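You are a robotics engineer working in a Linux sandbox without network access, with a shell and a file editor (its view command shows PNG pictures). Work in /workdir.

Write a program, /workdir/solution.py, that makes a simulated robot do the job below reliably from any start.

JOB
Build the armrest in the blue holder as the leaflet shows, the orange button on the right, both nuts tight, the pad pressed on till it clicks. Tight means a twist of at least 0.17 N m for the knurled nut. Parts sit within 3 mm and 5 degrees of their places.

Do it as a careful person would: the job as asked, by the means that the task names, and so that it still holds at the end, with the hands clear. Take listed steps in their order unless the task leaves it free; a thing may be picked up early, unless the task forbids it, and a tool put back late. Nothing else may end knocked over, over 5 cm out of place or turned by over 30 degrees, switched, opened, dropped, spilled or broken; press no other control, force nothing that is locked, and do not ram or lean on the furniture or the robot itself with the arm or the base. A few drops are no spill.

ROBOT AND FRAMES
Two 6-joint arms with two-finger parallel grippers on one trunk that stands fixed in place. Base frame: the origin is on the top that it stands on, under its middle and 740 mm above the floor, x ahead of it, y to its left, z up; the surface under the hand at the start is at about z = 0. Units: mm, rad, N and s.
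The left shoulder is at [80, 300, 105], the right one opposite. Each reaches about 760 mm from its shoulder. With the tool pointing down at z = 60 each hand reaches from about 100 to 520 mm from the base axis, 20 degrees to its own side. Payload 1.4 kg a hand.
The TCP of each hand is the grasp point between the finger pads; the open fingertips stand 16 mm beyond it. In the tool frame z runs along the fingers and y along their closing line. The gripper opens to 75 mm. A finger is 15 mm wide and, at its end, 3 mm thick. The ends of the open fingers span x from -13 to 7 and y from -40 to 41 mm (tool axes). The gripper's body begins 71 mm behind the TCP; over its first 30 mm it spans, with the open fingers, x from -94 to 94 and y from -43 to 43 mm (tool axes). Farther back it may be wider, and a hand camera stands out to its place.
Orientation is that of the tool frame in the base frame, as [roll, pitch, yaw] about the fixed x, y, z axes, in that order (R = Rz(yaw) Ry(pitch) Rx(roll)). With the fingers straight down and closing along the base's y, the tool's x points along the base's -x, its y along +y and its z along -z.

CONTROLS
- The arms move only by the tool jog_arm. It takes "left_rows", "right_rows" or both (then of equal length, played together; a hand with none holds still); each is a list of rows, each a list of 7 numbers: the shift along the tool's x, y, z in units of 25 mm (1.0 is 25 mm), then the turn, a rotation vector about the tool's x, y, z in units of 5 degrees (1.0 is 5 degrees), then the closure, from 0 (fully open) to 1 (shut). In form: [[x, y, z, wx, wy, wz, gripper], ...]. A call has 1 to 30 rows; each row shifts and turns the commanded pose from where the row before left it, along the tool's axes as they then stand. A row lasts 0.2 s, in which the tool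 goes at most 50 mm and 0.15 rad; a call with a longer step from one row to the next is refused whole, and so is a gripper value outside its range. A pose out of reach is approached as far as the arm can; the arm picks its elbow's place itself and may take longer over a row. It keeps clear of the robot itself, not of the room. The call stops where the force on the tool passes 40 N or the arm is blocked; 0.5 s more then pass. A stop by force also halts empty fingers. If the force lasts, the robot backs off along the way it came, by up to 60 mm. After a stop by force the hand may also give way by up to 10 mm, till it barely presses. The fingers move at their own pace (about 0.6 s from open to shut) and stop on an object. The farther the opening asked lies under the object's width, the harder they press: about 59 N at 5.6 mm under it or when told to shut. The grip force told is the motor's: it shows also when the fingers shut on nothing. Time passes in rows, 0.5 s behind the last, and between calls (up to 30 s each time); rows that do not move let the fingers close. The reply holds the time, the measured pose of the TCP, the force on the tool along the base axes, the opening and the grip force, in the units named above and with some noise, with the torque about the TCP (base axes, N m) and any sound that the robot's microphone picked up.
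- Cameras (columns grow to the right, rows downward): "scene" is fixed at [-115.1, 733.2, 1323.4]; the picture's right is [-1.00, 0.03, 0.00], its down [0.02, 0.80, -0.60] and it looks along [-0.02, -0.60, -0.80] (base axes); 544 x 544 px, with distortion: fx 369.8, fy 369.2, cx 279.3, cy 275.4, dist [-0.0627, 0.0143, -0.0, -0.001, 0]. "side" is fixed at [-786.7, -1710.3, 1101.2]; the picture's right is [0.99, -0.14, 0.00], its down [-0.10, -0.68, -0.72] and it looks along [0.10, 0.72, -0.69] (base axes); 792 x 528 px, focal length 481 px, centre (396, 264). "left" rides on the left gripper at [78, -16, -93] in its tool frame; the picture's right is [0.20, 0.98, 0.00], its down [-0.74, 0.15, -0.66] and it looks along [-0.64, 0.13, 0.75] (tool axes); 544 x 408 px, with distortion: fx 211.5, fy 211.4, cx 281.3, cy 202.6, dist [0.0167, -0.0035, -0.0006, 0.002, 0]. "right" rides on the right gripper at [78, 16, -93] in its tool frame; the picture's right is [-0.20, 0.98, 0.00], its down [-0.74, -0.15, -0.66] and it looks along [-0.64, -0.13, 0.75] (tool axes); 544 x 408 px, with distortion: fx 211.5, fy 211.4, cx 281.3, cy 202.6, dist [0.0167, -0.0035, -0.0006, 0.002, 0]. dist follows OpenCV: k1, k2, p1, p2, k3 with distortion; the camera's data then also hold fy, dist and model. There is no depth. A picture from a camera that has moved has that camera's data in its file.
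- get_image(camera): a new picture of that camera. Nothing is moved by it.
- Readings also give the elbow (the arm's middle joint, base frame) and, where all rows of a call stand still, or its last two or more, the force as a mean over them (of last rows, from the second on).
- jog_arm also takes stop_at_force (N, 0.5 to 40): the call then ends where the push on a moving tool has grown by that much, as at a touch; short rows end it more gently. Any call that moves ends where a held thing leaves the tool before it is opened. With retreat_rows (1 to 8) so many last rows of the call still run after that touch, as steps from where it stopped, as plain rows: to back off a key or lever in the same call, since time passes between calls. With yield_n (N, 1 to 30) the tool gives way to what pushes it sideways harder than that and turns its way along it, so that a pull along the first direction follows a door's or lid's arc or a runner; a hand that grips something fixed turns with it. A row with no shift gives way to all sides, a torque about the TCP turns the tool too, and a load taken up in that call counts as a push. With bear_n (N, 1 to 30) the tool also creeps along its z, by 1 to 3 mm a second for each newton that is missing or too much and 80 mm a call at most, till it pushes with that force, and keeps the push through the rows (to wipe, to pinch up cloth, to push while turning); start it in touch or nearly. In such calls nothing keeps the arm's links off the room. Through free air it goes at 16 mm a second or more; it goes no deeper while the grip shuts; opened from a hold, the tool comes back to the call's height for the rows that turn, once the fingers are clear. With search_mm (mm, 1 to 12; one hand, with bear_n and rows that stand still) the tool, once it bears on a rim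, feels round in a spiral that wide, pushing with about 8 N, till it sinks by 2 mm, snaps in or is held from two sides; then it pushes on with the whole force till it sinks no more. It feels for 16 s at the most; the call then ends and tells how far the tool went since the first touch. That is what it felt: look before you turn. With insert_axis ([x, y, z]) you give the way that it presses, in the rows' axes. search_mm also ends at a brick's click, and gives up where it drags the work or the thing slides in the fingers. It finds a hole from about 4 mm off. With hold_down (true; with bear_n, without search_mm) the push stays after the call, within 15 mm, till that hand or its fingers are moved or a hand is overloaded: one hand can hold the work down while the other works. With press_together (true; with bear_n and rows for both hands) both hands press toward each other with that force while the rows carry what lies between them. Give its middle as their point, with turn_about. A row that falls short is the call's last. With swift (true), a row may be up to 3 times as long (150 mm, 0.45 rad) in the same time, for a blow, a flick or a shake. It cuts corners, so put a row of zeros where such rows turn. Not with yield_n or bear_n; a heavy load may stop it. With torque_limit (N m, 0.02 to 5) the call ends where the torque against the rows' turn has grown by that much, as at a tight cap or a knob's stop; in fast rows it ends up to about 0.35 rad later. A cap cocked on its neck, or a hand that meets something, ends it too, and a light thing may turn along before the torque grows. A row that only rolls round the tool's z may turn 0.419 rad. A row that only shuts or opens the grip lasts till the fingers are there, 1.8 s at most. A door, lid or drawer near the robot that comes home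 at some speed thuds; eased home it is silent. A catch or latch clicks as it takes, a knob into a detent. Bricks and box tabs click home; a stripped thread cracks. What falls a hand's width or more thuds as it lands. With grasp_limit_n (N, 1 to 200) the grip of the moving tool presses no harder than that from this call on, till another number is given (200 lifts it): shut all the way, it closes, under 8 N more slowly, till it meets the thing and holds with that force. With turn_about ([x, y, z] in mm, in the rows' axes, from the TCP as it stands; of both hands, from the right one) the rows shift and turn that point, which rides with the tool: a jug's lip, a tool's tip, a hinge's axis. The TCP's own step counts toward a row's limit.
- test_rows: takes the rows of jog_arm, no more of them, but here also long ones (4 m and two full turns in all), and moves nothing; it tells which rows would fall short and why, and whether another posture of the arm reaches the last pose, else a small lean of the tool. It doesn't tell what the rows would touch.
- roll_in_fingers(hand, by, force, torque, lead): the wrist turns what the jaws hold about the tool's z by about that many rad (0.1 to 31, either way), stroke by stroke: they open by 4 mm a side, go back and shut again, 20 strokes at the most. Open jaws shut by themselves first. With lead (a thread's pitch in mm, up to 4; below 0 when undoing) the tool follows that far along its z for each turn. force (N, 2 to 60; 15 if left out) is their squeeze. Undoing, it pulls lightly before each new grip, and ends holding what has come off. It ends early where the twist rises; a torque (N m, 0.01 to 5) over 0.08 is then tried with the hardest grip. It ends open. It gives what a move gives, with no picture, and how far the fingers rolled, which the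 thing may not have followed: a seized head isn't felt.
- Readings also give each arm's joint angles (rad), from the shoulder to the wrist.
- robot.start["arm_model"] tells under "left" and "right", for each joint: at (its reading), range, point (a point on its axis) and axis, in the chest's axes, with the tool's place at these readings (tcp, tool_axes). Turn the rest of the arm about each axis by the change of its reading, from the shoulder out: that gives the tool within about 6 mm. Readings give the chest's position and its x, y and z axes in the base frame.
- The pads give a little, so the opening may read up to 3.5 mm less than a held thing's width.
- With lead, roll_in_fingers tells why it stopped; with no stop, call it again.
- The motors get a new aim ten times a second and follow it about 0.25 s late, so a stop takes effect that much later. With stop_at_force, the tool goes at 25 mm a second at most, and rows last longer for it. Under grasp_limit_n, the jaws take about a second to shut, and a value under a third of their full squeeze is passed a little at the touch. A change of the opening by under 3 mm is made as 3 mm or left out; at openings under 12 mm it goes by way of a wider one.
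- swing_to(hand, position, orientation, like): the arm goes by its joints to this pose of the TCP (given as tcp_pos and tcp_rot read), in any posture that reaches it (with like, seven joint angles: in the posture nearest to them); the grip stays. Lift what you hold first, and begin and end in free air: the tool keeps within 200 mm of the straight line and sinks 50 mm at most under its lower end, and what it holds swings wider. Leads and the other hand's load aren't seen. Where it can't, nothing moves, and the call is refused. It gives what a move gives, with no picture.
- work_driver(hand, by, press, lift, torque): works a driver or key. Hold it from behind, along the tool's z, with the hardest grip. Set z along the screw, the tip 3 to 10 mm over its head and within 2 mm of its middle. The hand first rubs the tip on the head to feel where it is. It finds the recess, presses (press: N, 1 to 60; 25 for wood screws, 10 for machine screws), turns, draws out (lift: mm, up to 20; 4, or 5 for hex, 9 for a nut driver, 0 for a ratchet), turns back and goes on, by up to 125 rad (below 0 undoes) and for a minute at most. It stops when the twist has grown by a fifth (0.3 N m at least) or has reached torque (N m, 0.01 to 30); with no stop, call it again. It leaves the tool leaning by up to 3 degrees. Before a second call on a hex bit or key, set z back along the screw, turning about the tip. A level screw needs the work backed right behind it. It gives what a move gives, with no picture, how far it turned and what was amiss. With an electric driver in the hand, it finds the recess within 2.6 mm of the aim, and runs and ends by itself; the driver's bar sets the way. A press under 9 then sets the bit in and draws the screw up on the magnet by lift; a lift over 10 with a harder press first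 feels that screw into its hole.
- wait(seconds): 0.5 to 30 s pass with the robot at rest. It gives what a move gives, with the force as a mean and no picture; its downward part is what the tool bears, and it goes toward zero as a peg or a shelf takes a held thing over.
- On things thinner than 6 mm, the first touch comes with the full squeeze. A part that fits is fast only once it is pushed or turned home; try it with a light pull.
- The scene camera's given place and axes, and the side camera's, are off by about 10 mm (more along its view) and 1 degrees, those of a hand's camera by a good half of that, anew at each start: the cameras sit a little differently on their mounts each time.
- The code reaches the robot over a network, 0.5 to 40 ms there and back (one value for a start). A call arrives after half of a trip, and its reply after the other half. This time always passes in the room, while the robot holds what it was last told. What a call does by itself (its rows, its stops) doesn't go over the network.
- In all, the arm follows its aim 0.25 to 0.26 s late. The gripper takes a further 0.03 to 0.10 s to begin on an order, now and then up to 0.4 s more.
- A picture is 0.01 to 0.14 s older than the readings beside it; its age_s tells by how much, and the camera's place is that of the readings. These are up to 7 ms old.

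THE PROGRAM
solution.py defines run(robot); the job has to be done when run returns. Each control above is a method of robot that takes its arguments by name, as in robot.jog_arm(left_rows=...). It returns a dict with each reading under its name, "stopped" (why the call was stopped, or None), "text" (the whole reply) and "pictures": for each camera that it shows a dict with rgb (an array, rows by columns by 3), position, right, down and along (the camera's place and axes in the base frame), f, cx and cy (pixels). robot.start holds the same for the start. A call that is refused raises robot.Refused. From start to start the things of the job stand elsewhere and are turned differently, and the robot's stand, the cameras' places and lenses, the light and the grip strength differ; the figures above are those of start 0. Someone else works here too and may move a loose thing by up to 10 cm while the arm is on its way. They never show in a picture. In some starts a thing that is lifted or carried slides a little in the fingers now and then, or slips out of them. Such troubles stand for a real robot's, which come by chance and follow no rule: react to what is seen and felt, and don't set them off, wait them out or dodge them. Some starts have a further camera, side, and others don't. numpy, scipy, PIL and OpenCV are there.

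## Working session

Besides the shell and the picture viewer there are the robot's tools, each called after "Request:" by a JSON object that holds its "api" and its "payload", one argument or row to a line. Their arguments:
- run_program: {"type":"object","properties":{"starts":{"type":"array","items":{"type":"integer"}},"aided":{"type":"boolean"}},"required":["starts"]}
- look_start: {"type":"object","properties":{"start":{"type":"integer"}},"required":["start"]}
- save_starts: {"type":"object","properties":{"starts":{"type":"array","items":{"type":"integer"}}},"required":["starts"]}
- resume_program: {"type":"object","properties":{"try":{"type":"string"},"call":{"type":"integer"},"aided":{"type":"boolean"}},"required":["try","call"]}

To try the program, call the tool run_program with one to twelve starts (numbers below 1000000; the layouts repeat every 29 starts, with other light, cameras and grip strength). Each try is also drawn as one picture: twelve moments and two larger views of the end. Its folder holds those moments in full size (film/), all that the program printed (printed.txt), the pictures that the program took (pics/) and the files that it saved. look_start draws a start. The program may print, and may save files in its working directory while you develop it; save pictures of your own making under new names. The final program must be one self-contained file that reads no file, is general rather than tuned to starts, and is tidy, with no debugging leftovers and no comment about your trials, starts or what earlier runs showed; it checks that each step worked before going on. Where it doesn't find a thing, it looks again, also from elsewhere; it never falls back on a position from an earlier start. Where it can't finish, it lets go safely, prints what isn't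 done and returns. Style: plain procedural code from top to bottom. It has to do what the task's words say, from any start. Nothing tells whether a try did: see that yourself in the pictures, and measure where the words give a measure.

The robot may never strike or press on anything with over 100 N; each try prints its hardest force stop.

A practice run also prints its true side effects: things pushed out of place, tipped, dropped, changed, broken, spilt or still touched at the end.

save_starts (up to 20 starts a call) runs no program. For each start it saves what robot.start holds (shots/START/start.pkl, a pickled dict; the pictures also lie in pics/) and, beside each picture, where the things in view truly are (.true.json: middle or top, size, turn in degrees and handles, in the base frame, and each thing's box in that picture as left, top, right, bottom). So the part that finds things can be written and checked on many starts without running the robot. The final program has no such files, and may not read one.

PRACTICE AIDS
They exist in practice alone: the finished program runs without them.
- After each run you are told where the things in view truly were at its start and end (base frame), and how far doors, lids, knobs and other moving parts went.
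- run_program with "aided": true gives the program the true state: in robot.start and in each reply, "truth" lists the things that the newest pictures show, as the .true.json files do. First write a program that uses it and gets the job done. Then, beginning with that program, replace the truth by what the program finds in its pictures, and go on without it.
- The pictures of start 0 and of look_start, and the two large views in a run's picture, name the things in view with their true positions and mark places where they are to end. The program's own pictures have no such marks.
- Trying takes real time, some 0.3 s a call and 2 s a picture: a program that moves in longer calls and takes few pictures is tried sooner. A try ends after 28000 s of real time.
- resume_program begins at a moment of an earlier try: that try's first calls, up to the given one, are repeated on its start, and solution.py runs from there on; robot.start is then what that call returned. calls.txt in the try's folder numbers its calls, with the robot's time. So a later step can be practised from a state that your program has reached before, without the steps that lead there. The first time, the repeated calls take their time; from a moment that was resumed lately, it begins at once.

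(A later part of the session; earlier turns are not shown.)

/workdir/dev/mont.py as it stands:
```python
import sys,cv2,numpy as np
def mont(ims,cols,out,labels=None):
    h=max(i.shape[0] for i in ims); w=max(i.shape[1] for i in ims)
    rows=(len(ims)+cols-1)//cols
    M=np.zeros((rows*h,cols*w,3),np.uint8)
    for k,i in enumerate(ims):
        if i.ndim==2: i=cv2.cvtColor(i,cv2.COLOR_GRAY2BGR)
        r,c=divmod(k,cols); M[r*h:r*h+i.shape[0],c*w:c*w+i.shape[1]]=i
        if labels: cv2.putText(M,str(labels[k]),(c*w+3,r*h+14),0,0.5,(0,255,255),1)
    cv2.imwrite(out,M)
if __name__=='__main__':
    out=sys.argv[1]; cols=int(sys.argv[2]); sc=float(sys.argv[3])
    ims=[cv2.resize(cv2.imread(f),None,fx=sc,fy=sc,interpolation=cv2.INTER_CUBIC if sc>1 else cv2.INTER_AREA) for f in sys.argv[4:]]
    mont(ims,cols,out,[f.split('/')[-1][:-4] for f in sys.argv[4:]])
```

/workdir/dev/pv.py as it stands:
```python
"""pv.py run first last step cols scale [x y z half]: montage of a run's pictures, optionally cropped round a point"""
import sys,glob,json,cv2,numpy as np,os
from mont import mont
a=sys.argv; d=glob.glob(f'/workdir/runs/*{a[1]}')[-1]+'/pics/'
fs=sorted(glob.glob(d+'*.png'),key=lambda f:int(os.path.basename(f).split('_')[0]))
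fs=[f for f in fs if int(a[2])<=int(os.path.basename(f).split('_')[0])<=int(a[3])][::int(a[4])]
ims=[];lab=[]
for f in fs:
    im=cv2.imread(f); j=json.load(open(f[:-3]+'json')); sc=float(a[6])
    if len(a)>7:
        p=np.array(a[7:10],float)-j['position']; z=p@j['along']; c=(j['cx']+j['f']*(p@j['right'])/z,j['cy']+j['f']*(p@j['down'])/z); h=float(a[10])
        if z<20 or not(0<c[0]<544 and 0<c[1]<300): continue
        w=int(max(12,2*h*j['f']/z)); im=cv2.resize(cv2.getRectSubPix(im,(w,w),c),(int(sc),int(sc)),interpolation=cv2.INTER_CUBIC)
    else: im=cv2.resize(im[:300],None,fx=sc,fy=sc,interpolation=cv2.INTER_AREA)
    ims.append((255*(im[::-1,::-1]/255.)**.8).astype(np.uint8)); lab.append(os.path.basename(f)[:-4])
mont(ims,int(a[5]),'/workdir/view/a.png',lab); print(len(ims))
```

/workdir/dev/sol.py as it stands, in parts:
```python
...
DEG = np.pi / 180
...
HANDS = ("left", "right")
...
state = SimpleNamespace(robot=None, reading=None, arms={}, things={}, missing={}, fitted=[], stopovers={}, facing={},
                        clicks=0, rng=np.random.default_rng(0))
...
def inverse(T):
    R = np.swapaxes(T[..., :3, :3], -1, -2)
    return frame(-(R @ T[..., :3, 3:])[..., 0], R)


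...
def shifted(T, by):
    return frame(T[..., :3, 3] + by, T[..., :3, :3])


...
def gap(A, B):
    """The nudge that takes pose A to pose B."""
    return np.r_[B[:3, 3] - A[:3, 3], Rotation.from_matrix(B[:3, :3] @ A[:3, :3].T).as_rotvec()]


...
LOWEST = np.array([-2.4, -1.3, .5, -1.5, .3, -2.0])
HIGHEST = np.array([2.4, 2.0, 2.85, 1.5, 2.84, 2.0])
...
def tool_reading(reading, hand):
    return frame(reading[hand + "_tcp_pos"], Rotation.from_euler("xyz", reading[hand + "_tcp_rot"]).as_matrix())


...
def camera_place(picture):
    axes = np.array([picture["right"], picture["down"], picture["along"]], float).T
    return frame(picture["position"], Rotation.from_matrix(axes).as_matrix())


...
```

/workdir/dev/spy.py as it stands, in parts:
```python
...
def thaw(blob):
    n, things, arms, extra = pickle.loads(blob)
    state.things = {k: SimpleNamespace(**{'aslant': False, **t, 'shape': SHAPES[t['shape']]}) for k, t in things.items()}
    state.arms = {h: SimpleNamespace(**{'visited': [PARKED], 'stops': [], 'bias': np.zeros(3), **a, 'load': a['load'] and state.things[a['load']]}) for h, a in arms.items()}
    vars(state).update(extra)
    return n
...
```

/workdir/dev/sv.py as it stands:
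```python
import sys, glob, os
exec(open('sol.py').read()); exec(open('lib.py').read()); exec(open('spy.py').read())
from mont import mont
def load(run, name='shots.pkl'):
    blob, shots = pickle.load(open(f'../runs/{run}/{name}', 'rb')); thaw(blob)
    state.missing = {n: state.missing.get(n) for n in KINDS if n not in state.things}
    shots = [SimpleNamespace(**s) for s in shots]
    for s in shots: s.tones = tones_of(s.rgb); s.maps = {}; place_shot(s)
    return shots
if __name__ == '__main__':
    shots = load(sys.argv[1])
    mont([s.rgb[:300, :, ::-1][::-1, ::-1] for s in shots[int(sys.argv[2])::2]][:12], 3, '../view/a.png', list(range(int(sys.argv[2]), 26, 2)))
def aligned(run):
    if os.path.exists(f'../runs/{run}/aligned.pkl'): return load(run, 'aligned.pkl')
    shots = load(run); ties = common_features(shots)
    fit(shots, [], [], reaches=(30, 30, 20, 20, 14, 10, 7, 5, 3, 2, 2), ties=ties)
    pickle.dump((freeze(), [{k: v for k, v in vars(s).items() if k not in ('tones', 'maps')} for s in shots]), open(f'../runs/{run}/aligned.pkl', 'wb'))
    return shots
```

```bash
cd /workdir; export OPENBLAS_NUM_THREADS=1; sed -n 118,352p src/d_arm.py; cat dev/spy.py | head -60; sed -n 296,312p runs/058_start204/calls.txt | cut -c1-400
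```

```text
# ---------------------------------------------------------------- calibration model

GEAR_PLAY = np.array([.0028, .001, .0012, .0012, .0016, .0012])


def true_angles(hand, motors, way, burden):
    """Where the links are when the motors read so and last went that way."""
    errors = state.arms[hand].errors
    return motors + errors[OFFSET] + errors[SAG] * own_weight(hand, motors, burden) + errors[SLACK] * way


def motor_angles(hand, q, way=0.):
    motors = q - state.arms[hand].errors[OFFSET]
    return motors + q - true_angles(hand, motors, way, state.arms[hand].burden)


def joint_margin(hand, q):
    """How far the motors stay from their limits (below zero: out of reach)."""
    motors = q - state.arms[hand].errors[OFFSET]
    return np.minimum(motors - LOWEST, HIGHEST - motors).min(-1)


def tool_reading(reading, hand):
    return frame(reading[hand + "_tcp_pos"], Rotation.from_euler("xyz", reading[hand + "_tcp_rot"]).as_matrix())


def note(reading):
    """Takes over a reply's readings."""
    state.reading = reading
    for hand, arm in state.arms.items():
        read = shifted(tool_reading(reading, hand), -arm.bias)
        motors = solve_joints(hand, read, as_read=True)
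        arm.way = np.clip(arm.way + (motors - arm.motors) / GEAR_PLAY, -1, 1)
        arm.motors, arm.read, arm.opening = motors, read, reading[hand + "_width"]
        arm.q = true_angles(hand, motors, arm.way, arm.burden)
        arm.pose = linkage(hand, arm.q)[2]
    return reading


def connect(robot):
    """Sets up the arms' records; the tool's place reads with a steady bias, which the camera's place does not have."""
    state.robot, state.things, state.missing, state.fitted = robot, {}, dict.fromkeys(KINDS), []
    for hand in HANDS:
        picture, read = robot.start["pictures"][hand], tool_reading(robot.start, hand)
        mount = frame(CAMERA_PLACE * (1, MIRROR[hand], 1), (inverse(read) @ camera_place(picture))[:3, :3])
        fx, fy = picture["f"], picture.get("fy", picture["f"])
        state.arms[hand] = SimpleNamespace(
            hand=hand, errors=USUAL_ERRORS.copy(), motors=np.zeros(6), way=np.zeros(6), closure=0., load=None, grip=0.,
            burden=np.zeros(4), stance=None, visited=[PARKED], stops=[],
            lag=USUAL_LAG.copy(), lag_doubt=np.diag(LAG_SPREAD ** 2),
            mount=mount, bias=(read @ mount)[:3, 3] - picture["position"], size=picture["rgb"].shape,
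            lens=np.array([[fx, 0, picture["cx"]], [0, fy, picture["cy"]], [0, 0, 1]]),
            dist=np.array(picture.get("dist", np.zeros(5)), float))
    note(robot.start)
    for arm in state.arms.values():
        arm.command, arm.way = arm.read, np.zeros(6)
    balls = np.vstack([np.column_stack(arm_balls(hand, state.arms[hand].q, FULL_OPENING)) for hand in HANDS]
                      + [np.r_[FOOT[hand], SURE_RADIUS] for hand in HANDS])
    state.sure_room = (balls[:, :3] @ BEARINGS + balls[:, 3:]).max(0)  # no wall can be where the arms are


# ---------------------------------------------------------------- moving

# A soft joint rests away from its command by its friction, a bias, its give under the hand's weight and under the load,
# and the further friction that comes with the torque on it.
STIFFNESS = np.array([80., 80., 80., 10., 10., 10.])
LANDING_SPREAD = np.array([.0025, .003, .004, .003, .0025, .0025])
USUAL_LAG = np.r_[.0075, .0044, .0072, .011, .011, .0115, 0, .002, 0, 0, 0, 0, .08, 1, 1]
LAG_SPREAD = np.r_[np.full(6, .002), np.full(6, .007), .05, .3, .25]
HAND_WEIGHT, GEAR_LOSS, LOAD_FIGURE = np.array([0., 0., -40., 1.]), np.array([0, .174, .135, .055, .163, 0]), 13


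def lag_terms(hand, motors, ways):
    """What each of the arm's lag figures adds to the command, for the motors to get there going those ways."""
    burden = state.arms[hand].burden
    torques = [-load_torque(hand, motors, HAND_WEIGHT), -load_torque(hand, motors, burden),
               ways * GEAR_LOSS * abs(own_weight(hand, motors, burden))]
    return np.concatenate([np.eye(6) * ways[..., None], np.eye(6) + 0 * ways[..., None],
                           np.stack(torques, -1) / STIFFNESS[:, None]], -1)


def learn_lag(hand, command, ways, moved):
    """Updates the lag figures from where the joints that were to move have come to rest; slow moves tell most."""
    arm, used = state.arms[hand], ways != 0
    terms = lag_terms(hand, arm.motors, ways)[used]
    seen = (command - arm.motors + .003 * ways * (moved * ways < .001))[used]
    fading = .04 * (np.arange(len(arm.lag)) < 12)
    lag = arm.lag + fading * (USUAL_LAG - arm.lag)
    doubt = arm.lag_doubt + np.diag(fading * LAG_SPREAD ** 2)
    spread = terms @ doubt @ terms.T + np.diag(((1.5 * LANDING_SPREAD) ** 2 + (.08 * moved) ** 2)[used])
    gain, most = doubt @ terms.T @ np.linalg.inv(spread), 2.5 * np.sqrt(np.diag(spread))
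    arm.lag, arm.lag_doubt = lag + gain @ (seen - terms @ lag).clip(-most, most), doubt - gain @ terms @ doubt


def forget_lag(arm, figure):
    arm.lag_doubt[figure], arm.lag_doubt[:, figure] = 0, 0
    arm.lag[figure], arm.lag_doubt[figure, figure] = USUAL_LAG[figure], LAG_SPREAD[figure] ** 2


def spaced(hand, start, waypoints, pace):
    """Motor angles, one set for each row, along straight lines in joint space through the waypoints."""
    path = []
    for last, goal in zip([start, *waypoints], waypoints):
        poses = linkage(hand, np.linspace(last, goal, 9), as_read=True)[2]
        steps = np.array([gap(a, b) for a, b in zip(poses, poses[1:])])
        count = int(8 * max(norm(steps[:, :3]).max() / 48, norm(steps[:, 3:]).max() / .145) / pace) + 1
        path += list(np.linspace(last, goal, count + 1)[1:])


def rows_for(hand, commands):
    """Rows that lead the commanded pose through the motor angles."""
    arm, rows = state.arms[hand], []
    path = spaced(hand, solve_joints(hand, arm.command, as_read=True), commands, 1.)
    for T in linkage(hand, path, as_read=True)[2]:
        step = inverse(arm.command) @ T
        shift, spin = step[:3, 3].round(1), Rotation.from_matrix(step[:3, :3]).as_rotvec().round(4)
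        arm.command = arm.command @ frame(shift, Rotation.from_rotvec(spin).as_matrix())
        rows.append([*shift / 25, *spin / (5 * DEG), arm.closure])
    return rows


def command_anew(hand):
    """Sets the commanded pose afresh, to hold the arm where it is, after rows that were not carried out."""
    arm = state.arms[hand]
    motors = (arm.motors + lag_terms(hand, arm.motors, np.zeros(6)) @ arm.lag).clip(LOWEST, HIGHEST)
    for T in (linkage(hand, motors, as_read=True)[2], arm.read):
        arm.command = T
        try:
            return note(state.robot.swing_to(
                hand=hand, position=list(T[:3, 3] + arm.bias), like=list(np.insert(motors, 2, 0)),
                orientation=list(Rotation.from_matrix(T[:3, :3]).as_euler("xyz"))))
        except state.robot.Refused:
            continue
    return None


def play(hand, rows, **options):
    """Sends the rows; returns why they were cut short, if they were."""
    for first in range(0, len(rows), 30):
        try:
            reply = note(state.robot.jog_arm(**{hand + "_rows": rows[first:first + 30]}, **options))
        except state.robot.Refused:
            command_anew(hand)
            return "refused"
        state.clicks += "snap" in reply["text"].partition("heard:")[2]
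        if reply["stopped"] or "out of reach" in reply["text"]:
            state.arms[hand].stops.append(state.arms[hand].pose)
            command_anew(hand)
            return reply["stopped"] or "out of reach"
    return None


def still(hand, count):
    return [[0.] * 6 + [state.arms[hand].closure]] * count


def drive(hand, path, free=True, forces=np.zeros(3), at=np.zeros(3), **options):
    """Leads the motors along a path, each command ahead by the joint's lag; in free air that lag is learnt.

    With forces, one for each pose on the path, the arm also pushes that way at that point.
    """
    arm = state.arms[hand]
    trail = np.vstack([arm.motors, path])
    ways = np.sign(np.diff(trail, axis=0).round(4))
    pushing = forces @ jacobian(hand, arm.q, at)[:3] / 1000 / STIFFNESS
    commands = path + pushing + lag_terms(hand, path, ways) @ arm.lag
    taking_up_friction = commands[0] - path[0] + arm.motors
    commands = np.vstack([taking_up_friction, commands]).clip(LOWEST - .03, HIGHEST + .03)
    stopped = play(hand, rows_for(hand, commands) + still(hand, 1), **options)
    if free and not stopped:
        learn_lag(hand, commands[-1], ways[-1] * (ways[-1] == ways[-2:][0]), (arm.motors - trail[-3:][0]))
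    return stopped


# ---------------------------------------------------------------- finding a way

EFFORT = np.array([1.5, 1.5, 1.2, .8, .8, .5])


def detours(hand, start, goal):
    """Joint angles to try a way round by: above the two ends, then ever farther from the straight line."""
    raised = [solve_joints(hand, shifted(T, UP * rise - back * T[:3, 2])) for rise, back in (
        (40, 0), (0, 50), (90, 0), (50, 50), (160, 0), (120, 50)) for T in linkage(hand, np.array([start, goal]))[2]]
    spread = state.rng.normal(size=(900, 6)) * (.4, .35, .35, .35, .35, .5) - (0, .35, .1, .1, 0, 0)
    between = start + (goal - start) * state.rng.uniform(-.3, 1.3, (900, 1)).clip(0, 1)
    daring = .25 * np.linspace(3, 12, 900)[:, None] ** state.rng.random((900, 1)) ** .5
    aims = np.vstack([raised, state.arms[hand].visited[:-13:-1], between + spread * daring])
    return aims[joint_margin(hand, aims) > .02]


def route(hand, goal, wanted=22.):
    """Waypoints in joint space to the goal, clear of all that is known: legs grow from both ends until they meet."""
    start = state.arms[hand].q
    ends = np.array([start, goal])
    end_room = travel_room(hand, ends)

    def reach(a, b):
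        """How far the straight line keeps the wanted room, or near the ends the room that those have."""
        line = np.linspace(a, b, int(abs(b - a).max() / .03) + 3)
        needed = np.minimum(wanted, (end_room - 1 + 40 * abs(line[:, None] - ends).max(-1)).min(-1))
        blocked = np.flatnonzero(travel_room(hand, line) < needed)
        return line[blocked[0] * 2 // 3] if len(blocked) else b

    def shortened(path):
        points, kept = [*np.concatenate([np.linspace(a, b, 3, False) for a, b in zip(path, path[1:])]), path[-1]], [0]
        while kept[-1] < len(points) - 1:
            onward = range(len(points) - 1, kept[-1], -1)
            kept.append(next((i for i in onward if reach(points[kept[-1]], points[i]) is points[i]), kept[-1] + 1))
        return [points[i] for i in kept]

    if reach(start, goal) is goal:
        return [goal]
    trees, aims = ([[start]], [[goal]]), detours(hand, start, goal)
    for aim in (aim for batch in np.array_split(aims, 30) for aim in batch[travel_room(hand, batch) > wanted]):
        paths = [min(tree, key=lambda path: norm((path[-1] - aim) * EFFORT)) for tree in trees]
        tips = [reach(path[-1], aim) for path in paths]
        if tips[0] is tips[1]:
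            return shortened(shortened(paths[1] + [aim] + paths[0][::-1])[::-1])[1:]
        for tree, path, tip in zip(trees, paths, tips):
            if abs(tip - path[-1]).max() > .1:
                tree.append(path + [tip])
    if wanted > 10:
        return route(hand, goal, wanted / 2)
    raise Trouble(f"no free way for the {hand} arm")


def travel(hand, q):
    """Moves the arm through free air to these joint angles."""
    arm = state.arms[hand]
    waypoints = route(hand, q)
    arm.visited += waypoints
    if drive(hand, spaced(hand, arm.motors, list(motor_angles(hand, np.array(waypoints))), .55 if arm.load else .85)):
        raise Trouble(f"the {hand} arm was stopped on its way")
import base64, zlib, traceback
class Spy:
    """counts and logs the calls"""
    def __init__(s, robot, n=0): s.r, s.n, s.start, s.Refused = robot, n, robot.start, robot.Refused
    def __getattr__(s, name):
        def call(**kw):
            try: r = getattr(s.r, name)(**kw)
            except s.r.Refused as e:
                print('REFUSED', name, e); raise
            s.n += 1
            if name != 'get_image':
                if r.get('stopped'): print('   STOP', s.n, r['stopped'])
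                if 'out of reach' in r['text']: print('   SHORT', s.n, r['text'][r['text'].find('out of reach'):].split('\n')[0])
                for l in r['text'].split('\n'):
                    if 'leant' in l: print('   SOUND', s.n, l)
                i = r['text'].find('heard:')
                if i >= 0: print('   SOUND', s.n, r['text'][i:i + 100].split('\n')[0])
            LOG.append(dict(n=s.n, name=name, kw=kw, r={k: v for k, v in r.items() if k != 'pictures'}))
            return r
        return call
def freeze():
    things = {k: {**vars(t), 'shape': [n for n, s in SHAPES.items() if s is t.shape][0]} for k, t in state.things.items()}
    arms = {h: {**vars(a), 'load': a.load and a.load.name, 'stance': None} for h, a in state.arms.items()}
    extra = {k: v for k, v in vars(state).items() if k not in ('robot', 'things', 'arms', 'shots', 'reading')}
    return pickle.dumps((getattr(state.robot, 'n', 0), things, arms, extra))
def thaw(blob):
    n, things, arms, extra = pickle.loads(blob)
    state.things = {k: SimpleNamespace(**{'aslant': False, **t, 'shape': SHAPES[t['shape']]}) for k, t in things.items()}
    state.arms = {h: SimpleNamespace(**{'visited': [PARKED], 'stops': [], 'bias': np.zeros(3), **a, 'load': a['load'] and state.things[a['load']]}) for h, a in arms.items()}
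    vars(state).update(extra)
    return n
def checkpoint(name):
    open(f'ck_{name.replace(" ", "_")}.pkl', 'wb').write(freeze()); print('== checkpoint', name, 'call', state.robot.n, 't', state.reading['t'], 'cpu', round(time.process_time()))
_take, _fit = take, fit
def take(hand):
    s = _take(hand); s.n = getattr(state.robot, 'n', 0); return s
FITS = []
def fit(shots, things, spreads, *a, **kw):
    if a: kw["reaches"] = a[0]
    rec = None
    if len(shots) <= 2 and kw.get('drift') != (.01, .01):
        rec = dict(state=freeze(), shots=pickle.dumps([{k: v for k, v in vars(s).items() if k not in ('rgb', 'tones', 'colours', 'maps')} for s in shots]), things=[getattr(t, 'name', '') for t in things], spreads=spreads, kw={k: v for k, v in kw.items() if k != 'others'}, n=getattr(shots[-1], 'n', 0))
    out = _fit(shots, things, spreads, **kw)
    if rec: rec['after'] = [t.pose for t in things]; rec['drift'] = {h: s.drift for h, s in shots[-1].stances.items()}; FITS.append(rec)
    return out
LAGS = []
_learn = learn_lag
def learn_lag(hand, command, ways, moved):
    a = state.arms[hand]; LAGS.append(dict(hand=hand, command=command, ways=ways, moved=moved, motors=a.motors, burden=a.burden, load=a.load and a.load.name, lag=a.lag, n=state.robot.n))
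    _learn(hand, command, ways, moved)
def dump(): pickle.dump((LOG, FITS), open('log.pkl', 'wb')); pickle.dump(LAGS, open('lags.pkl', 'wb'))
296 547.2 s jog_arm
297 547.2 s get_image
298 547.3 s get_image
299 549.1 s jog_arm
300 549.2 s get_image
301 549.2 s get_image
302 550.7 s jog_arm
303 550.7 s get_image
304 550.7 s get_image
305 552.4 s jog_arm
306 552.4 s get_image
307 552.5 s get_image
308 554.1 s jog_arm
309 554.2 s get_image
310 554.2 s get_image
311 555.9 s jog_arm
312 555.9 s get_image
```

```bash
cd /workdir; export OPENBLAS_NUM_THREADS=1; cd dev; cat > t_204.py <<'E'
from sv import *
LOG,FITS=pickle.load(open('../runs/058_start204/log.pkl','rb'))
L=pickle.load(open('../runs/058_start204/lags.pkl','rb'))
np.set_printoptions(precision=3,suppress=True,linewidth=200)
print(LOWEST,HIGHEST)
for l in L:
    if 243<l['n']<330 and l['hand']=='left':
        r=[x for x in LOG if x['n']==l['n']][0]['r']
        print(l['n'],'cmd',l['command'],'mot',l['motors'],'ways',l['ways'].astype(int),'moved',l['moved'], r['left_ft_force'])
print(l['lag'])
print([x for x in LOG if x['n']==305][0]['r']['text'])
E
python t_204.py; python pv.py 058_start204 300 304 1 2 1.5
```

```text
[-2.4 -1.3  0.5 -1.5  0.3 -2. ] [2.4  2.   2.85 1.5  2.84 2.  ]
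250 cmd [ 0.744 -0.02   1.363  1.038  0.925 -0.641] mot [ 0.748 -0.007  1.356  1.059  0.958 -0.623] ways [-1  0  1  0 -1 -1] moved [-0.011 -0.     0.019 -0.001 -0.014 -0.003] [1.5, -3.0, 2.6]
253 cmd [ 0.766 -0.035  1.325  1.016  0.954 -0.629] mot [ 0.761 -0.008  1.353  1.053  0.961 -0.623] ways [ 0 -1  0 -1  0 -1] moved [-0.004 -0.01   0.018 -0.011 -0.007 -0.013] [0.2, 0.7, -5.4]
256 cmd [ 0.778 -0.034  1.32   1.039  0.993 -0.611] mot [ 0.77  -0.006  1.342  1.055  0.984 -0.624] ways [ 0 -1  0  0  1  0] moved [-0.007 -0.009  0.013 -0.005  0.013 -0.012] [-0.1, 1.5, -6.5]
259 cmd [ 0.788 -0.034  1.338  1.041  0.984 -0.626] mot [ 0.783 -0.008  1.344  1.053  0.991 -0.623] ways [ 0 -1  1  0  0 -1] moved [-0.004 -0.012  0.025 -0.009 -0.005 -0.012] [1.9, -1.6, -1.4]
262 cmd [ 0.768 -0.05   1.363  0.998  0.945 -0.608] mot [ 0.778 -0.014  1.346  1.039  0.981 -0.619] ways [-1 -1  1 -1 -1  0] moved [-0.02  -0.017  0.027 -0.023 -0.019 -0.007] [4.1, -4.4, 6.0]
265 cmd [ 0.761 -0.041  1.353  1.027  0.941 -0.621] mot [ 0.768 -0.015  1.351  1.038  0.975 -0.62 ] ways [-1 -1  1  0 -1 -1] moved [-0.017 -0.01   0.022 -0.011 -0.009 -0.01 ] [2.3, -2.8, 3.0]
268 cmd [ 0.767 -0.041  1.351  1.025  0.97  -0.603] mot [ 0.768 -0.014  1.349  1.041  0.975 -0.615] ways [-1 -1  1  0  0  0] moved [-0.012 -0.008  0.018 -0.007 -0.009 -0.006] [3.8, -2.7, 3.2]
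271 cmd [ 0.77  -0.04   1.35   1.026  0.971 -0.616] mot [ 0.769 -0.014  1.348  1.042  0.972 -0.618] ways [-1 -1  1  0  0 -1] moved [-0.013 -0.007  0.017 -0.006 -0.013 -0.012] [2.8, -2.1, 1.4]
274 cmd [ 0.773 -0.04   1.35   1.026  0.972 -0.612] mot [ 0.771 -0.014  1.349  1.041  0.974 -0.616] ways [-1 -1  1  0  0 -1] moved [-0.011 -0.008  0.018 -0.007 -0.011 -0.01 ] [4.1, -1.8, 0.6]
277 cmd [ 0.775 -0.057  1.376  0.983  0.973 -0.613] mot [ 0.775 -0.023  1.365  1.024  0.976 -0.617] ways [-1 -1  1 -1  0 -1] moved [-0.01  -0.01   0.023 -0.016 -0.01  -0.01 ] [5.0, -3.8, 4.0]
280 cmd [ 0.775 -0.001  1.331  1.047  0.974 -0.61 ] mot [ 0.774 -0.009  1.361  1.049  0.974 -0.616] ways [-1  1  0  1  0 -1] moved [-0.011  0.004  0.017  0.013 -0.013 -0.01 ] [-4.1, 3.1, -7.8]
283 cmd [ 0.775 -0.037  1.325  1.034  0.971 -0.61 ] mot [ 0.773 -0.011  1.348  1.05   0.974 -0.616] ways [-1 -1  0  0  0 -1] moved [-0.013 -0.009  0.01  -0.006 -0.01  -0.01 ] [1.6, -0.8, -2.3]
287 cmd [ 0.764  0.031  1.17   1.138  0.939 -0.589] mot [ 0.767  0.022  1.201  1.141  0.968 -0.602] ways [-1  1 -1  1 -1  1] moved [-0.006  0.036 -0.145  0.092 -0.008  0.012] [-5.7, 2.4, -10.0]
289 cmd [ 0.761 -0.048  1.341  1.012  0.936 -0.611] mot [ 0.767 -0.017  1.335  1.048  0.97  -0.603] ways [-1 -1  1 -1 -1 -1] moved [ 0.001 -0.024  0.088 -0.063  0.003  0.003] [4.5, -4.5, 4.3]
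296 cmd [ 0.75  -0.028  1.373  1.027  0.955 -0.635] mot [ 0.755 -0.018  1.362  1.048  0.968 -0.625] ways [-1  0  1  0  0 -1] moved [-0.005  0.     0.01   0.001 -0.002 -0.008] [0.7, -1.7, 2.1]
299 cmd [ 0.755 -0.052  1.366  1.032  0.964 -0.629] mot [ 0.757 -0.021  1.363  1.047  0.972 -0.622] ways [-1 -1  1  0  0 -1] moved [-0.014 -0.012  0.022 -0.006 -0.006 -0.01 ] [4.2, -3.6, 3.8]
302 cmd [ 0.748 -0.068  1.392  0.991  0.933 -0.625] mot [ 0.754 -0.034  1.378  1.034  0.963 -0.625] ways [-1 -1  1 -1 -1 -1] moved [-0.019 -0.025  0.04  -0.021 -0.017 -0.013] [4.5, -4.9, 4.9]
305 cmd [ 0.752 -0.063  1.38   1.016  0.961 -0.623] mot [ 0.754 -0.035  1.38   1.033  0.963 -0.625] ways [-1 -1  1  0  0 -1] moved [-0.012 -0.007  0.018 -0.006 -0.011 -0.011] [3.2, -2.7, 1.8]
308 cmd [ 0.753 -0.061  1.377  1.018  0.962 -0.62 ] mot [ 0.754 -0.035  1.38   1.033  0.963 -0.624] ways [-1 -1  1  0  0 -1] moved [-0.011 -0.008  0.019 -0.007 -0.011 -0.011] [4.3, -3.3, 2.6]
311 cmd [ 0.754 -0.061  1.376  1.018  0.962 -0.616] mot [ 0.754 -0.034  1.378  1.036  0.963 -0.625] ways [-1 -1  1  0  0 -1] moved [-0.013 -0.006  0.016 -0.004 -0.012 -0.013] [2.5, -2.9, 2.4]
314 cmd [ 0.754 -0.075  1.398  0.979  0.963 -0.599] mot [ 0.757 -0.043  1.386  1.021  0.966 -0.613] ways [-1 -1  1 -1  0  0] moved [-0.009 -0.01   0.017 -0.013 -0.009 -0.003] [4.8, -2.7, 3.7]
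317 cmd [ 0.756 -0.071  1.391  1.005  0.965 -0.61 ] mot [ 0.759 -0.042  1.386  1.022  0.968 -0.611] ways [-1 -1  1  0  0 -1] moved [-0.009 -0.007  0.015 -0.006 -0.008 -0.006] [4.0, -1.8, 1.2]
320 cmd [ 0.758 -0.07   1.39   1.005  0.967 -0.61 ] mot [ 0.76  -0.043  1.387  1.021  0.969 -0.61 ] ways [-1 -1  1  0  0 -1] moved [-0.011 -0.008  0.017 -0.008 -0.009 -0.008] [2.9, -2.1, 0.4]
323 cmd [ 0.75  -0.067  1.39   1.006  0.935 -0.612] mot [ 0.754 -0.043  1.387  1.02   0.963 -0.61 ] ways [-1 -1  1  0 -1 -1] moved [-0.014 -0.008  0.017 -0.009 -0.011 -0.007] [2.6, -3.7, 3.1]
326 cmd [ 0.752 -0.068  1.391  1.003  0.961 -0.612] mot [ 0.754 -0.043  1.387  1.02   0.962 -0.611] ways [-1 -1  1  0  0 -1] moved [-0.011 -0.007  0.015 -0.005 -0.01  -0.008] [1.0, -2.4, -0.2]
329 cmd [ 0.752 -0.066  1.39   1.004  0.961 -0.613] mot [ 0.754 -0.043  1.387  1.02   0.962 -0.61 ] ways [-1 -1  1  0  0 -1] moved [-0.011 -0.008  0.016 -0.007 -0.01  -0.007] [1.2, -2.0, 0.4]
[ 0.007  0.004  0.007  0.011  0.012  0.01   0.004 -0.001 -0.006  0.001 -0.003  0.01   0.013  1.08   1.137]
t: 552.4
left_tcp_pos: [273.9, -5.2, 298.3]
left_tcp_rot: [3.025, 0.931, 1.454]
left_ft_force: [3.2, -2.7, 1.8]
left_ft_torque: [0.0, -0.02, 0.0]
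left_width: 39.4
left_gripper_force: 50.1
left_joint angles: [0.763, -0.033, 0.0, 1.363, 1.044, 0.97, -0.618]
left_elbow: [67.9, 292.1, 369.0]
right_tcp_pos: [220.0, -25.8, 169.1]
right_tcp_rot: [-1.965, -0.017, -0.19]
right_ft_force: [-1.7, -0.3, 3.5]
right_ft_torque: [-0.1, 0.13, -0.14]
right_width: 72.6
right_gripper_force: 0.0
right_joint angles: [0.99, -0.747, 0.0, 2.702, 0.037, 1.218, -1.744]
right_elbow: [-27.0, -433.1, 298.9]
left joints allow a turn about the tool's z of: [1.396, -2.793]
chest position: [-0.1, -0.2, 105.2]
chest axes: [[1.0, 0.0, 0.0], [0.0, 1.0, 0.0], [0.0, 0.0, 1.0]]
4
```

```bash
cd /workdir/dev; export OPENBLAS_NUM_THREADS=1; cat > t_204.py <<'E'
from sv import *
LOG,FITS=pickle.load(open('../runs/058_start204/log.pkl','rb'))
np.set_printoptions(precision=3,suppress=True,linewidth=200)
for x in LOG:
    if 294<x['n']<316:
        r=x['r']; print(x['n'],x['name'],r['t'],r['left_tcp_pos'],r['left_tcp_rot'],r.get('left_joint angles'),len(x['kw'].get('left_rows',[])), r['left_ft_force'], r['right_tcp_pos'])
print(np.array([x for x in LOG if x['n']==305][0]['kw']['left_rows']))
E
python t_204.py; grep -n "def take" -A22 ../src/e_see.py
```

```text
39:def take(hand):
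40-    """A picture from this hand's camera."""
41-    picture = state.robot.get_image(camera=hand)["pictures"][hand]
42-    arm = state.arms[hand]
43-    arm.motors = solve_joints(hand, camera_place(picture) @ inverse(arm.mount), as_read=True)
44-    stance_of(hand).motors = arm.motors
45-    rgb = picture["rgb"][:FREE_ROWS + 10].copy()
46-    return place_shot(SimpleNamespace(hand=hand, rgb=rgb, tones=tones_of(rgb), maps={}, lens=arm.lens, dist=arm.dist,
47-                                      size=arm.size, stances={h: stance_of(h) for h in HANDS}))
48-
49-
50-def project(shot, points):
51-    """The pixels of points, and which of them lie in the usable part of the picture."""
52-    x, y, z = np.moveaxis((points - shot.pose[:3, 3]) @ shot.pose[:3, :3], -1, 0)
53-    x, y = x / np.maximum(z, 1), y / np.maximum(z, 1)
54-    k1, k2, p1, p2, k3 = shot.dist
55-    r2 = np.minimum(x * x + y * y, 3.5)
56-    gain = 1 + r2 * (k1 + r2 * (k2 + r2 * k3))
57-    u = shot.lens[0, 2] + shot.lens[0, 0] * (x * gain + 2 * p1 * x * y + p2 * (r2 + 2 * x * x))
58-    v = shot.lens[1, 2] + shot.lens[1, 1] * (y * gain + 2 * p2 * x * y + p1 * (r2 + 2 * y * y))
59-    return np.stack([u, v], -1), (z > 25) & (u > 3) & (u < shot.size[1] - 4) & (v > 3) & (v < FREE_ROWS)
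60-
61-Traceback (most recent call last):
  File "/workdir/dev/t_204.py", line 6, in <module>
    r=x['r']; print(x['n'],x['name'],r['t'],r['left_tcp_pos'],r['left_tcp_rot'],r.get('left_joint angles'),len(x['kw'].get('left_rows',[])), r['left_ft_force'], r['right_tcp_pos'])
                                     ~^^^^^
KeyError: 't'
```

View /workdir/view/a.png

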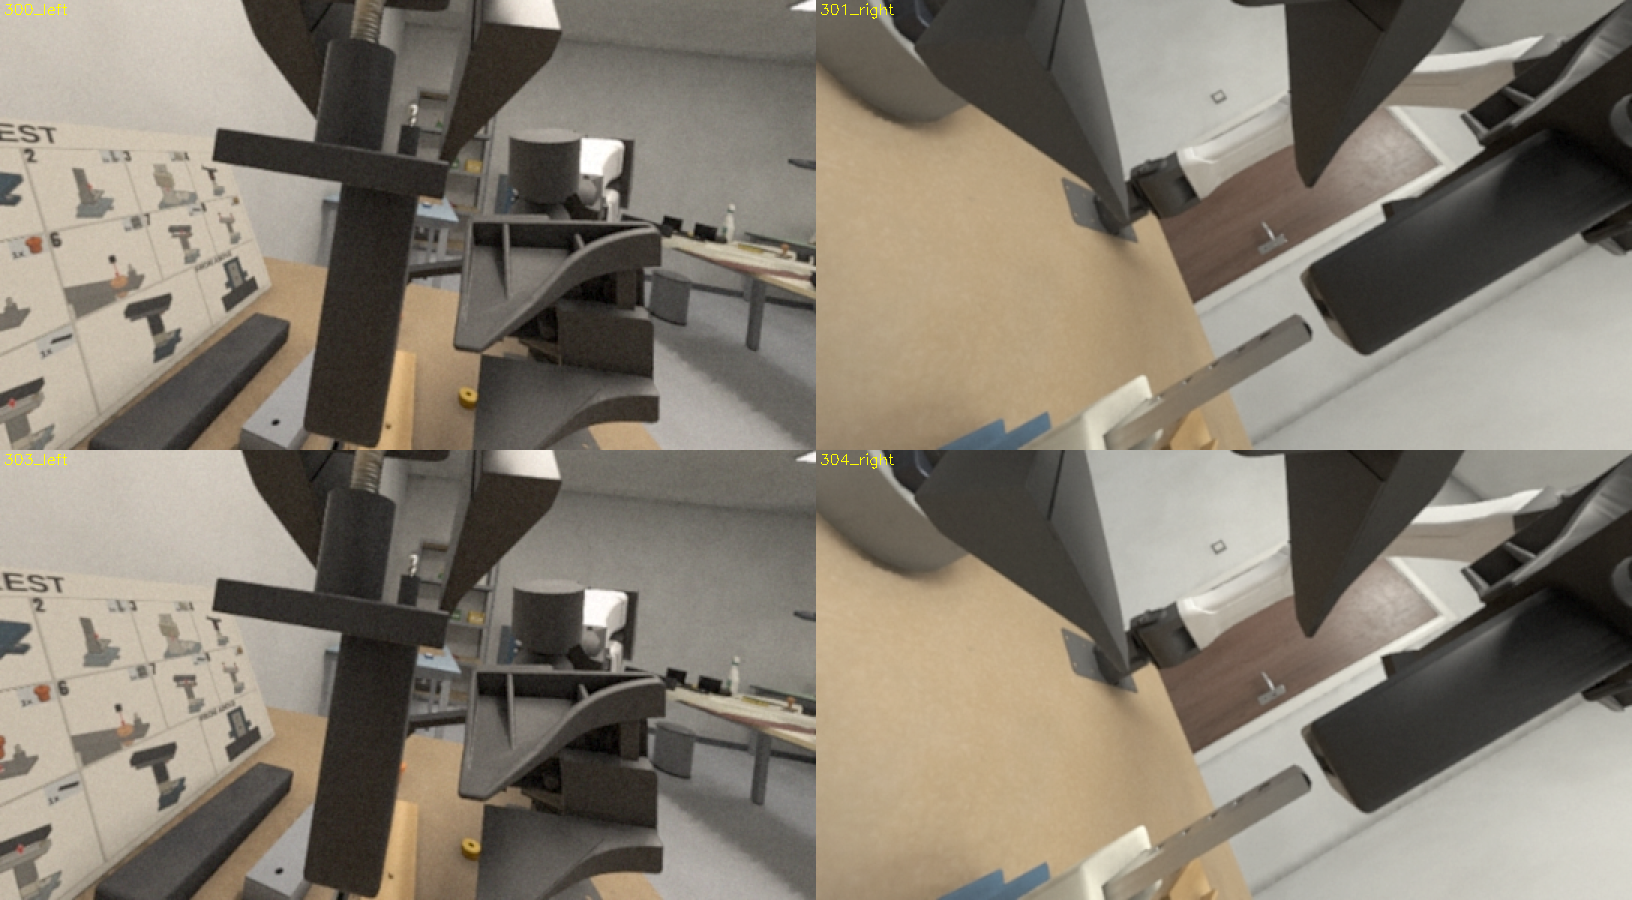

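```bash
cd /workdir/dev; export OPENBLAS_NUM_THREADS=1; ls ../runs/058_start204/pics | head -5; cat > t_204.py <<'E'
from sv import *
import json
np.set_printoptions(precision=2,suppress=True,linewidth=200)
run=sys.argv[1]
LOG,FITS=pickle.load(open(f'../runs/{run}/log.pkl','rb'))
thaw(open(f'../runs/{run}/ck_survey.pkl','rb').read())
print({h:a.bias for h,a in state.arms.items()})
last=None; k=0
files=sorted(glob.glob(f'../runs/{run}/pics/*.json'))
byn={}
for f in files:
    b=os.path.basename(f).split('.')[0].split('_'); 
    if b[1] in HANDS: byn[(int(b[0]),b[1])]=f
for x in LOG:
    r=x['r']
    if 't' in r: last=r
    elif last is not None:
        h=x['kw']['camera']; f=byn.get((x['n'],h))
        if not f: continue
        j=json.load(open(f)); j=j.get('camera',j) if isinstance(j.get('camera'),dict) else j
        a=state.arms[h]; cam=camera_place(j)@inverse(a.mount); read=shifted(tool_reading(last,h),-a.bias)
        g=gap(cam,read); k+=1
        if k%int(sys.argv[2])==0: print(x['n'],h,last['t'],cam[:3,3].round(),g[:3],g[3:]/DEG)
E
python t_204.py 058_start204 3
```

```text
000_left.json
000_left.png
000_right.json
000_right.png
000_scene.json
{'left': array([-2.34, -0.85,  3.49]), 'right': array([-0.99, -0.31, -0.43])}
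11 left 17.3 [354. 227. 223.] [  45.82 -171.59   33.3 ] [-12.01  -5.34 -18.09]
40 right 64.3 [ 354. -322.  211.] [-348.72 -163.15    9.78] [-23.2   -3.16 -62.42]
52 right 79.0 [ 298. -152.  219.] [ 27.62 193.54  38.6 ] [  7.92  -8.75 -28.59]
140 left 321.9 [250. 319.  98.] [  77.46 -140.43   63.34] [-35.82  19.53   9.2 ]
180 left 373.0 [276. -21. 215.] [  31.43  205.3  -151.38] [  4.03  44.06 143.94]
198 right 409.2 [277. -76.  65.] [  0.75  73.36 144.71] [-46.19  -7.66 -39.01]
242 left 473.6 [338.   7. 192.] [-63.88 -13.92 131.93] [ 17.29 -52.06 -14.32]
260 left 500.9 [451. -15. 172.] [-176.47    3.55  121.97] [-11.22 -36.31 -42.04]
295 right 544.6 [221. -34. 174.] [-0.35  8.71 -4.39] [ -7.19 -11.27   4.45]
300 left 549.1 [273. -16. 301.] [ 4.67 10.72 -6.98] [0.33 0.74 0.85]
304 right 550.7 [222. -34. 175.] [-0.6   8.74 -5.19] [ -7.36 -11.66   4.68]
309 left 554.1 [274. -15. 300.] [ 1.96 10.14 -5.17] [-0.3   0.05  0.21]
313 right 555.9 [222. -34. 176.] [-0.8   8.29 -6.89] [ -7.45 -11.59   4.62]
```

```bash
cd /workdir/dev; cat pv.py | head -20; ls ../runs/058_start204/pics | wc -l; ls ../runs/058_start204/pics | grep json | sed -n '1,20p;100,125p' | tr '\n' ' '; cat ../runs/058_start204/pics/300_left.json; cat offl.py | head -40; sed -n 1,20p ../runs/058_start204/calls.txt
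```

```text
"""pv.py run first last step cols scale [x y z half]: montage of a run's pictures, optionally cropped round a point"""
import sys,glob,json,cv2,numpy as np,os
from mont import mont
a=sys.argv; d=glob.glob(f'/workdir/runs/*{a[1]}')[-1]+'/pics/'
fs=sorted(glob.glob(d+'*.png'),key=lambda f:int(os.path.basename(f).split('_')[0]))
fs=[f for f in fs if int(a[2])<=int(os.path.basename(f).split('_')[0])<=int(a[3])][::int(a[4])]
ims=[];lab=[]
for f in fs:
    im=cv2.imread(f); j=json.load(open(f[:-3]+'json')); sc=float(a[6])
    if len(a)>7:
        p=np.array(a[7:10],float)-j['position']; z=p@j['along']; c=(j['cx']+j['f']*(p@j['right'])/z,j['cy']+j['f']*(p@j['down'])/z); h=float(a[10])
        if z<20 or not(0<c[0]<544 and 0<c[1]<300): continue
        w=int(max(12,2*h*j['f']/z)); im=cv2.resize(cv2.getRectSubPix(im,(w,w),c),(int(sc),int(sc)),interpolation=cv2.INTER_CUBIC)
    else: im=cv2.resize(im[:300],None,fx=sc,fy=sc,interpolation=cv2.INTER_AREA)
    ims.append((255*(im[::-1,::-1]/255.)**.8).astype(np.uint8)); lab.append(os.path.basename(f)[:-4])
mont(ims,int(a[5]),'/workdir/view/a.png',lab); print(len(ims))
320
000_left.json 000_right.json 000_scene.json 000_side.json 007_left.json 009_left.json 011_left.json 014_left.json 016_left.json 018_left.json 021_left.json 023_left.json 026_left.json 028_left.json 030_left.json 033_left.json 035_left.json 040_right.json 042_right.json 045_right.json 255_left.json 256_right.json 260_left.json 262_left.json 265_left.json 268_left.json 270_left.json 276_left.json 278_left.json 280_left.json 284_right.json 286_right.json 288_left.json 289_right.json 291_left.json 292_right.json 294_left.json 295_right.json 297_left.json 298_right.json 300_left.json 301_right.json 303_left.json 304_right.json 306_left.json 307_right.json {"position":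 [261.3, 105.6, 293.5], "right": [0.9923, 0.0893, -0.086], "down": [0.0789, 0.0805, 0.9936], "along": [0.0956, -0.9928, 0.0729], "f": 211.5, "cx": 281.3, "cy": 202.6, "fy": 211.4, "dist": [0.0167, -0.0035, -0.0006, 0.002, 0], "model": "radial", "age_s": 0.041}from sv import *
import json
def shots_from(run, first, last):
    fs=sorted(glob.glob(f'../runs/{run}/pics/*.png'),key=lambda f:int(os.path.basename(f).split('_')[0])); out=[]
    for f in fs:
        n,hand=os.path.basename(f)[:-4].split('_')
        if not first<=int(n)<=last or hand not in HANDS: continue
        p=json.load(open(f[:-3]+'json')); p['rgb']=cv2.imread(f)[...,::-1]
        state.robot=SimpleNamespace(get_image=lambda camera:{'pictures':{camera:p}},n=0)
        for a in state.arms.values(): a.motors=PARKED.copy(); a.stance=None; a.way=np.zeros(6); a.opening=62.
        out.append(take(hand))
    return out
1 1.2 s jog_arm
2 2.5 s jog_arm
3 5.8 s jog_arm
4 10.9 s jog_arm
5 10.9 s get_image
6 13.5 s jog_arm
7 13.5 s get_image
8 15.3 s jog_arm
9 15.3 s get_image
10 17.3 s jog_arm
11 17.3 s get_image
12 19.1 s jog_arm
13 19.1 s get_image
14 21.2 s jog_arm
15 21.3 s get_image
16 23.7 s jog_arm
17 23.7 s get_image
18 28.5 s jog_arm
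19 28.5 s get_image
20 30.1 s jog_arm
```

```bash
cd /workdir/dev; export OPENBLAS_NUM_THREADS=1; cat > t_204.py <<'E'
from sv import *
import json
np.set_printoptions(precision=2,suppress=True,linewidth=200)
def gaps(run):
    LOG,FITS=pickle.load(open(f'../runs/{run}/log.pkl','rb'))
    thaw(open(f'../runs/{run}/ck_survey.pkl','rb').read())
    last=None
    files=[f for f in sorted(glob.glob(f'../runs/{run}/pics/*.json'),key=lambda f:int(os.path.basename(f).split('_')[0])) if not os.path.basename(f).startswith('000')]
    it=iter(files); out=[]
    for x in LOG:
        r=x['r']
        if 't' in r: last=r
        else:
            h=x['kw']['camera']; f=next(it,None)
            if f is None: break
            assert h in f,(x['n'],f)
            j=json.load(open(f)); a=state.arms[h]; cam=camera_place(j)@inverse(a.mount); read=shifted(tool_reading(last,h),-a.bias)
            g=gap(cam,read); out.append((x['n'],h,last['t'],cam[:3,3].round(),g[:3],g[3:]/DEG))
    return out
if __name__=='__main__':
    for o in gaps(sys.argv[1])[::int(sys.argv[2])]: print(*o)
E
python t_204.py 058_start204 3
```

```text
5 left 10.9 [226. 367. 234.] [ 0.56 -2.59 -1.7 ] [ 0.04 -0.   -0.03]
11 left 17.3 [399.  57. 257.] [ 0.8  -1.47 -0.42] [-0.1   0.13  0.12]
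17 left 23.7 [ 235. -140.  274.] [-0.07 -0.42 -0.33] [0.04 0.07 0.03]
23 left 32.5 [254. 363. 230.] [-0.03  2.13 -0.61] [-0.1  -0.05  0.02]
29 left 39.7 [ 41. 496. 220.] [-0.75 -1.11 -1.46] [-0.01 -0.07  0.12]
36 right 55.0 [ 330. -167.  230.] [ 0.01 -0.   -0.18] [-0.05  0.06 -0.03]
42 right 68.8 [ 298. -152.  219.] [0.02 0.04 0.1 ] [-0.1  -0.06  0.05]
48 right 74.6 [ 297. -299.  214.] [-0.35 -0.39  0.21] [-0.15 -0.04 -0.08]
54 right 80.6 [267. -27. 302.] [-0.07 -0.05  0.17] [-0.13 -0.05 -0.11]
61 left 126.5 [326.  -7.  72.] [-0.62 -0.17 -0.85] [ 0.02  0.   -0.01]
70 right 152.0 [333. -17.  80.] [-0.17 -0.19 -0.2 ] [-0.06  0.02 -0.09]
76 right 160.8 [353.  16.  70.] [ 0.12 -0.08  0.15] [-0.09 -0.03 -0.02]
84 left 191.1 [236. 320. 103.] [ 2.19  2.73 -0.  ] [-0.09  0.05  0.09]
91 right 213.5 [273. -73.  67.] [-0.31  0.29 -0.06] [-0.09  0.05 -0.  ]
99 right 232.4 [286. -89.  72.] [0.24 0.13 0.05] [-0.04 -0.02  0.01]
112 left 260.8 [343. 333.  97.] [1.75 2.65 0.06] [ 0.03 -0.07  0.14]
118 left 276.9 [278. 372.  84.] [1.64 0.77 0.7 ] [0.04 0.01 0.01]
132 left 303.8 [355. 249. 122.] [ 1.38 -2.29 -0.55] [-0.04  0.09  0.08]
138 left 320.1 [324. 193. 186.] [ 2.08  3.88 -1.73] [-0.09 -0.08  0.14]
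146 left 330.6 [279. -23. 233.] [ 1.89  4.53 -2.64] [0.03 0.06 0.16]
154 left 342.6 [277. -18. 202.] [ 2.22  4.42 -1.66] [ 0.06 -0.07  0.14]
158 right 344.3 [278. -76.  66.] [ 0.19 -0.27 -0.36] [-0.   -0.06  0.09]
163 left 347.4 [276. -18. 176.] [ 1.86  3.95 -1.39] [-0.04 -0.05  0.05]
167 right 349.0 [277. -76.  65.] [-0.15 -0.04  0.01] [ 0.   -0.09  0.05]
175 left 361.4 [294. 112.  64.] [ 0.75  3.06 -0.63] [ 0.08 -0.02  0.04]
184 right 389.5 [241. 141.  48.] [-0.21 -0.29 -0.48] [-0.16  0.04 -0.02]
192 right 399.9 [277.  -5. 237.] [ 0.02 -0.03 -0.04] [-0.09 -0.05 -0.04]
198 right 409.2 [278.  -3. 210.] [ 0.12 -0.02  0.05] [-0.07 -0.05 -0.08]
202 left 411.2 [338.   7. 192.] [ 0.9   3.76 -3.14] [0.05 0.   0.  ]
207 right 414.4 [279.  -4. 186.] [-0.04 -0.04 -0.01] [-0.03 -0.03  0.02]
211 left 416.4 [338.   7. 192.] [ 0.92  3.78 -3.13] [ 0.04 -0.08  0.02]
216 right 420.9 [278.  -2. 114.] [ 0.14  0.09 -0.1 ] [-0.09 -0.03  0.02]
222 right 424.9 [249.  -2. 143.] [ 0.24  0.3  -0.12] [-0.01 -0.12  0.03]
230 left 447.4 [370.  -4.  93.] [ 1.05 -1.48 -0.19] [0.   0.16 0.03]
240 left 470.4 [441.   0. 144.] [ 3.17  4.05 -2.77] [-0.1   0.01  0.03]
247 right 486.5 [230. -68. 203.] [-0.32  0.04  0.18] [-0.01  0.02 -0.04]
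252 right 495.3 [221. -35. 173.] [-0.17 -0.1  -0.02] [-0.08 -0.04  0.05]
257 left 499.2 [275. -13. 297.] [ 2.21  4.22 -2.91] [-0.12  0.02  0.02]
261 right 500.9 [222. -34. 174.] [-0.03 -0.18 -0.22] [-0.12  0.04  0.02]
266 left 505.0 [275. -14. 300.] [ 2.35  4.34 -3.58] [-0.03 -0.05  0.13]
270 right 507.1 [222. -34. 175.] [-0.17 -0.15 -0.13] [-0.02 -0.05  0.  ]
275 left 511.4 [273. -15. 300.] [ 2.56  4.47 -3.11] [-0.1   0.03  0.07]
279 right 513.6 [222. -34. 176.] [-0.07  0.3  -0.13] [-0.    0.    0.04]
284 left 517.9 [272. -14. 298.] [ 2.6   4.13 -3.41] [-0.07  0.03  0.04]
293 right 538.1 [210. -20. 212.] [-0.02 -0.04  0.06] [-0.06 -0.06 -0.03]
298 right 547.2 [221. -25. 171.] [-0.18  0.13 -0.25] [-0.01  0.05  0.02]
303 left 550.7 [274.  -9. 298.] [ 2.42  4.37 -3.13] [-0.03  0.01  0.05]
307 right 552.4 [221. -26. 169.] [-0.    0.05  0.08] [-0.03  0.04  0.04]
312 left 555.9 [274.  -9. 298.] [ 2.45  4.47 -3.18] [-0.03 -0.01 -0.01]
316 right 557.6 [221. -25. 169.] [-0.12 -0.25  0.03] [-0.1   0.03  0.05]
321 left 561.0 [273. -10. 300.] [ 2.38  4.34 -3.38] [-0.04 -0.04  0.12]
325 right 562.8 [221. -26. 168.] [-0.11 -0.32 -0.19] [-0.04  0.01  0.05]
```

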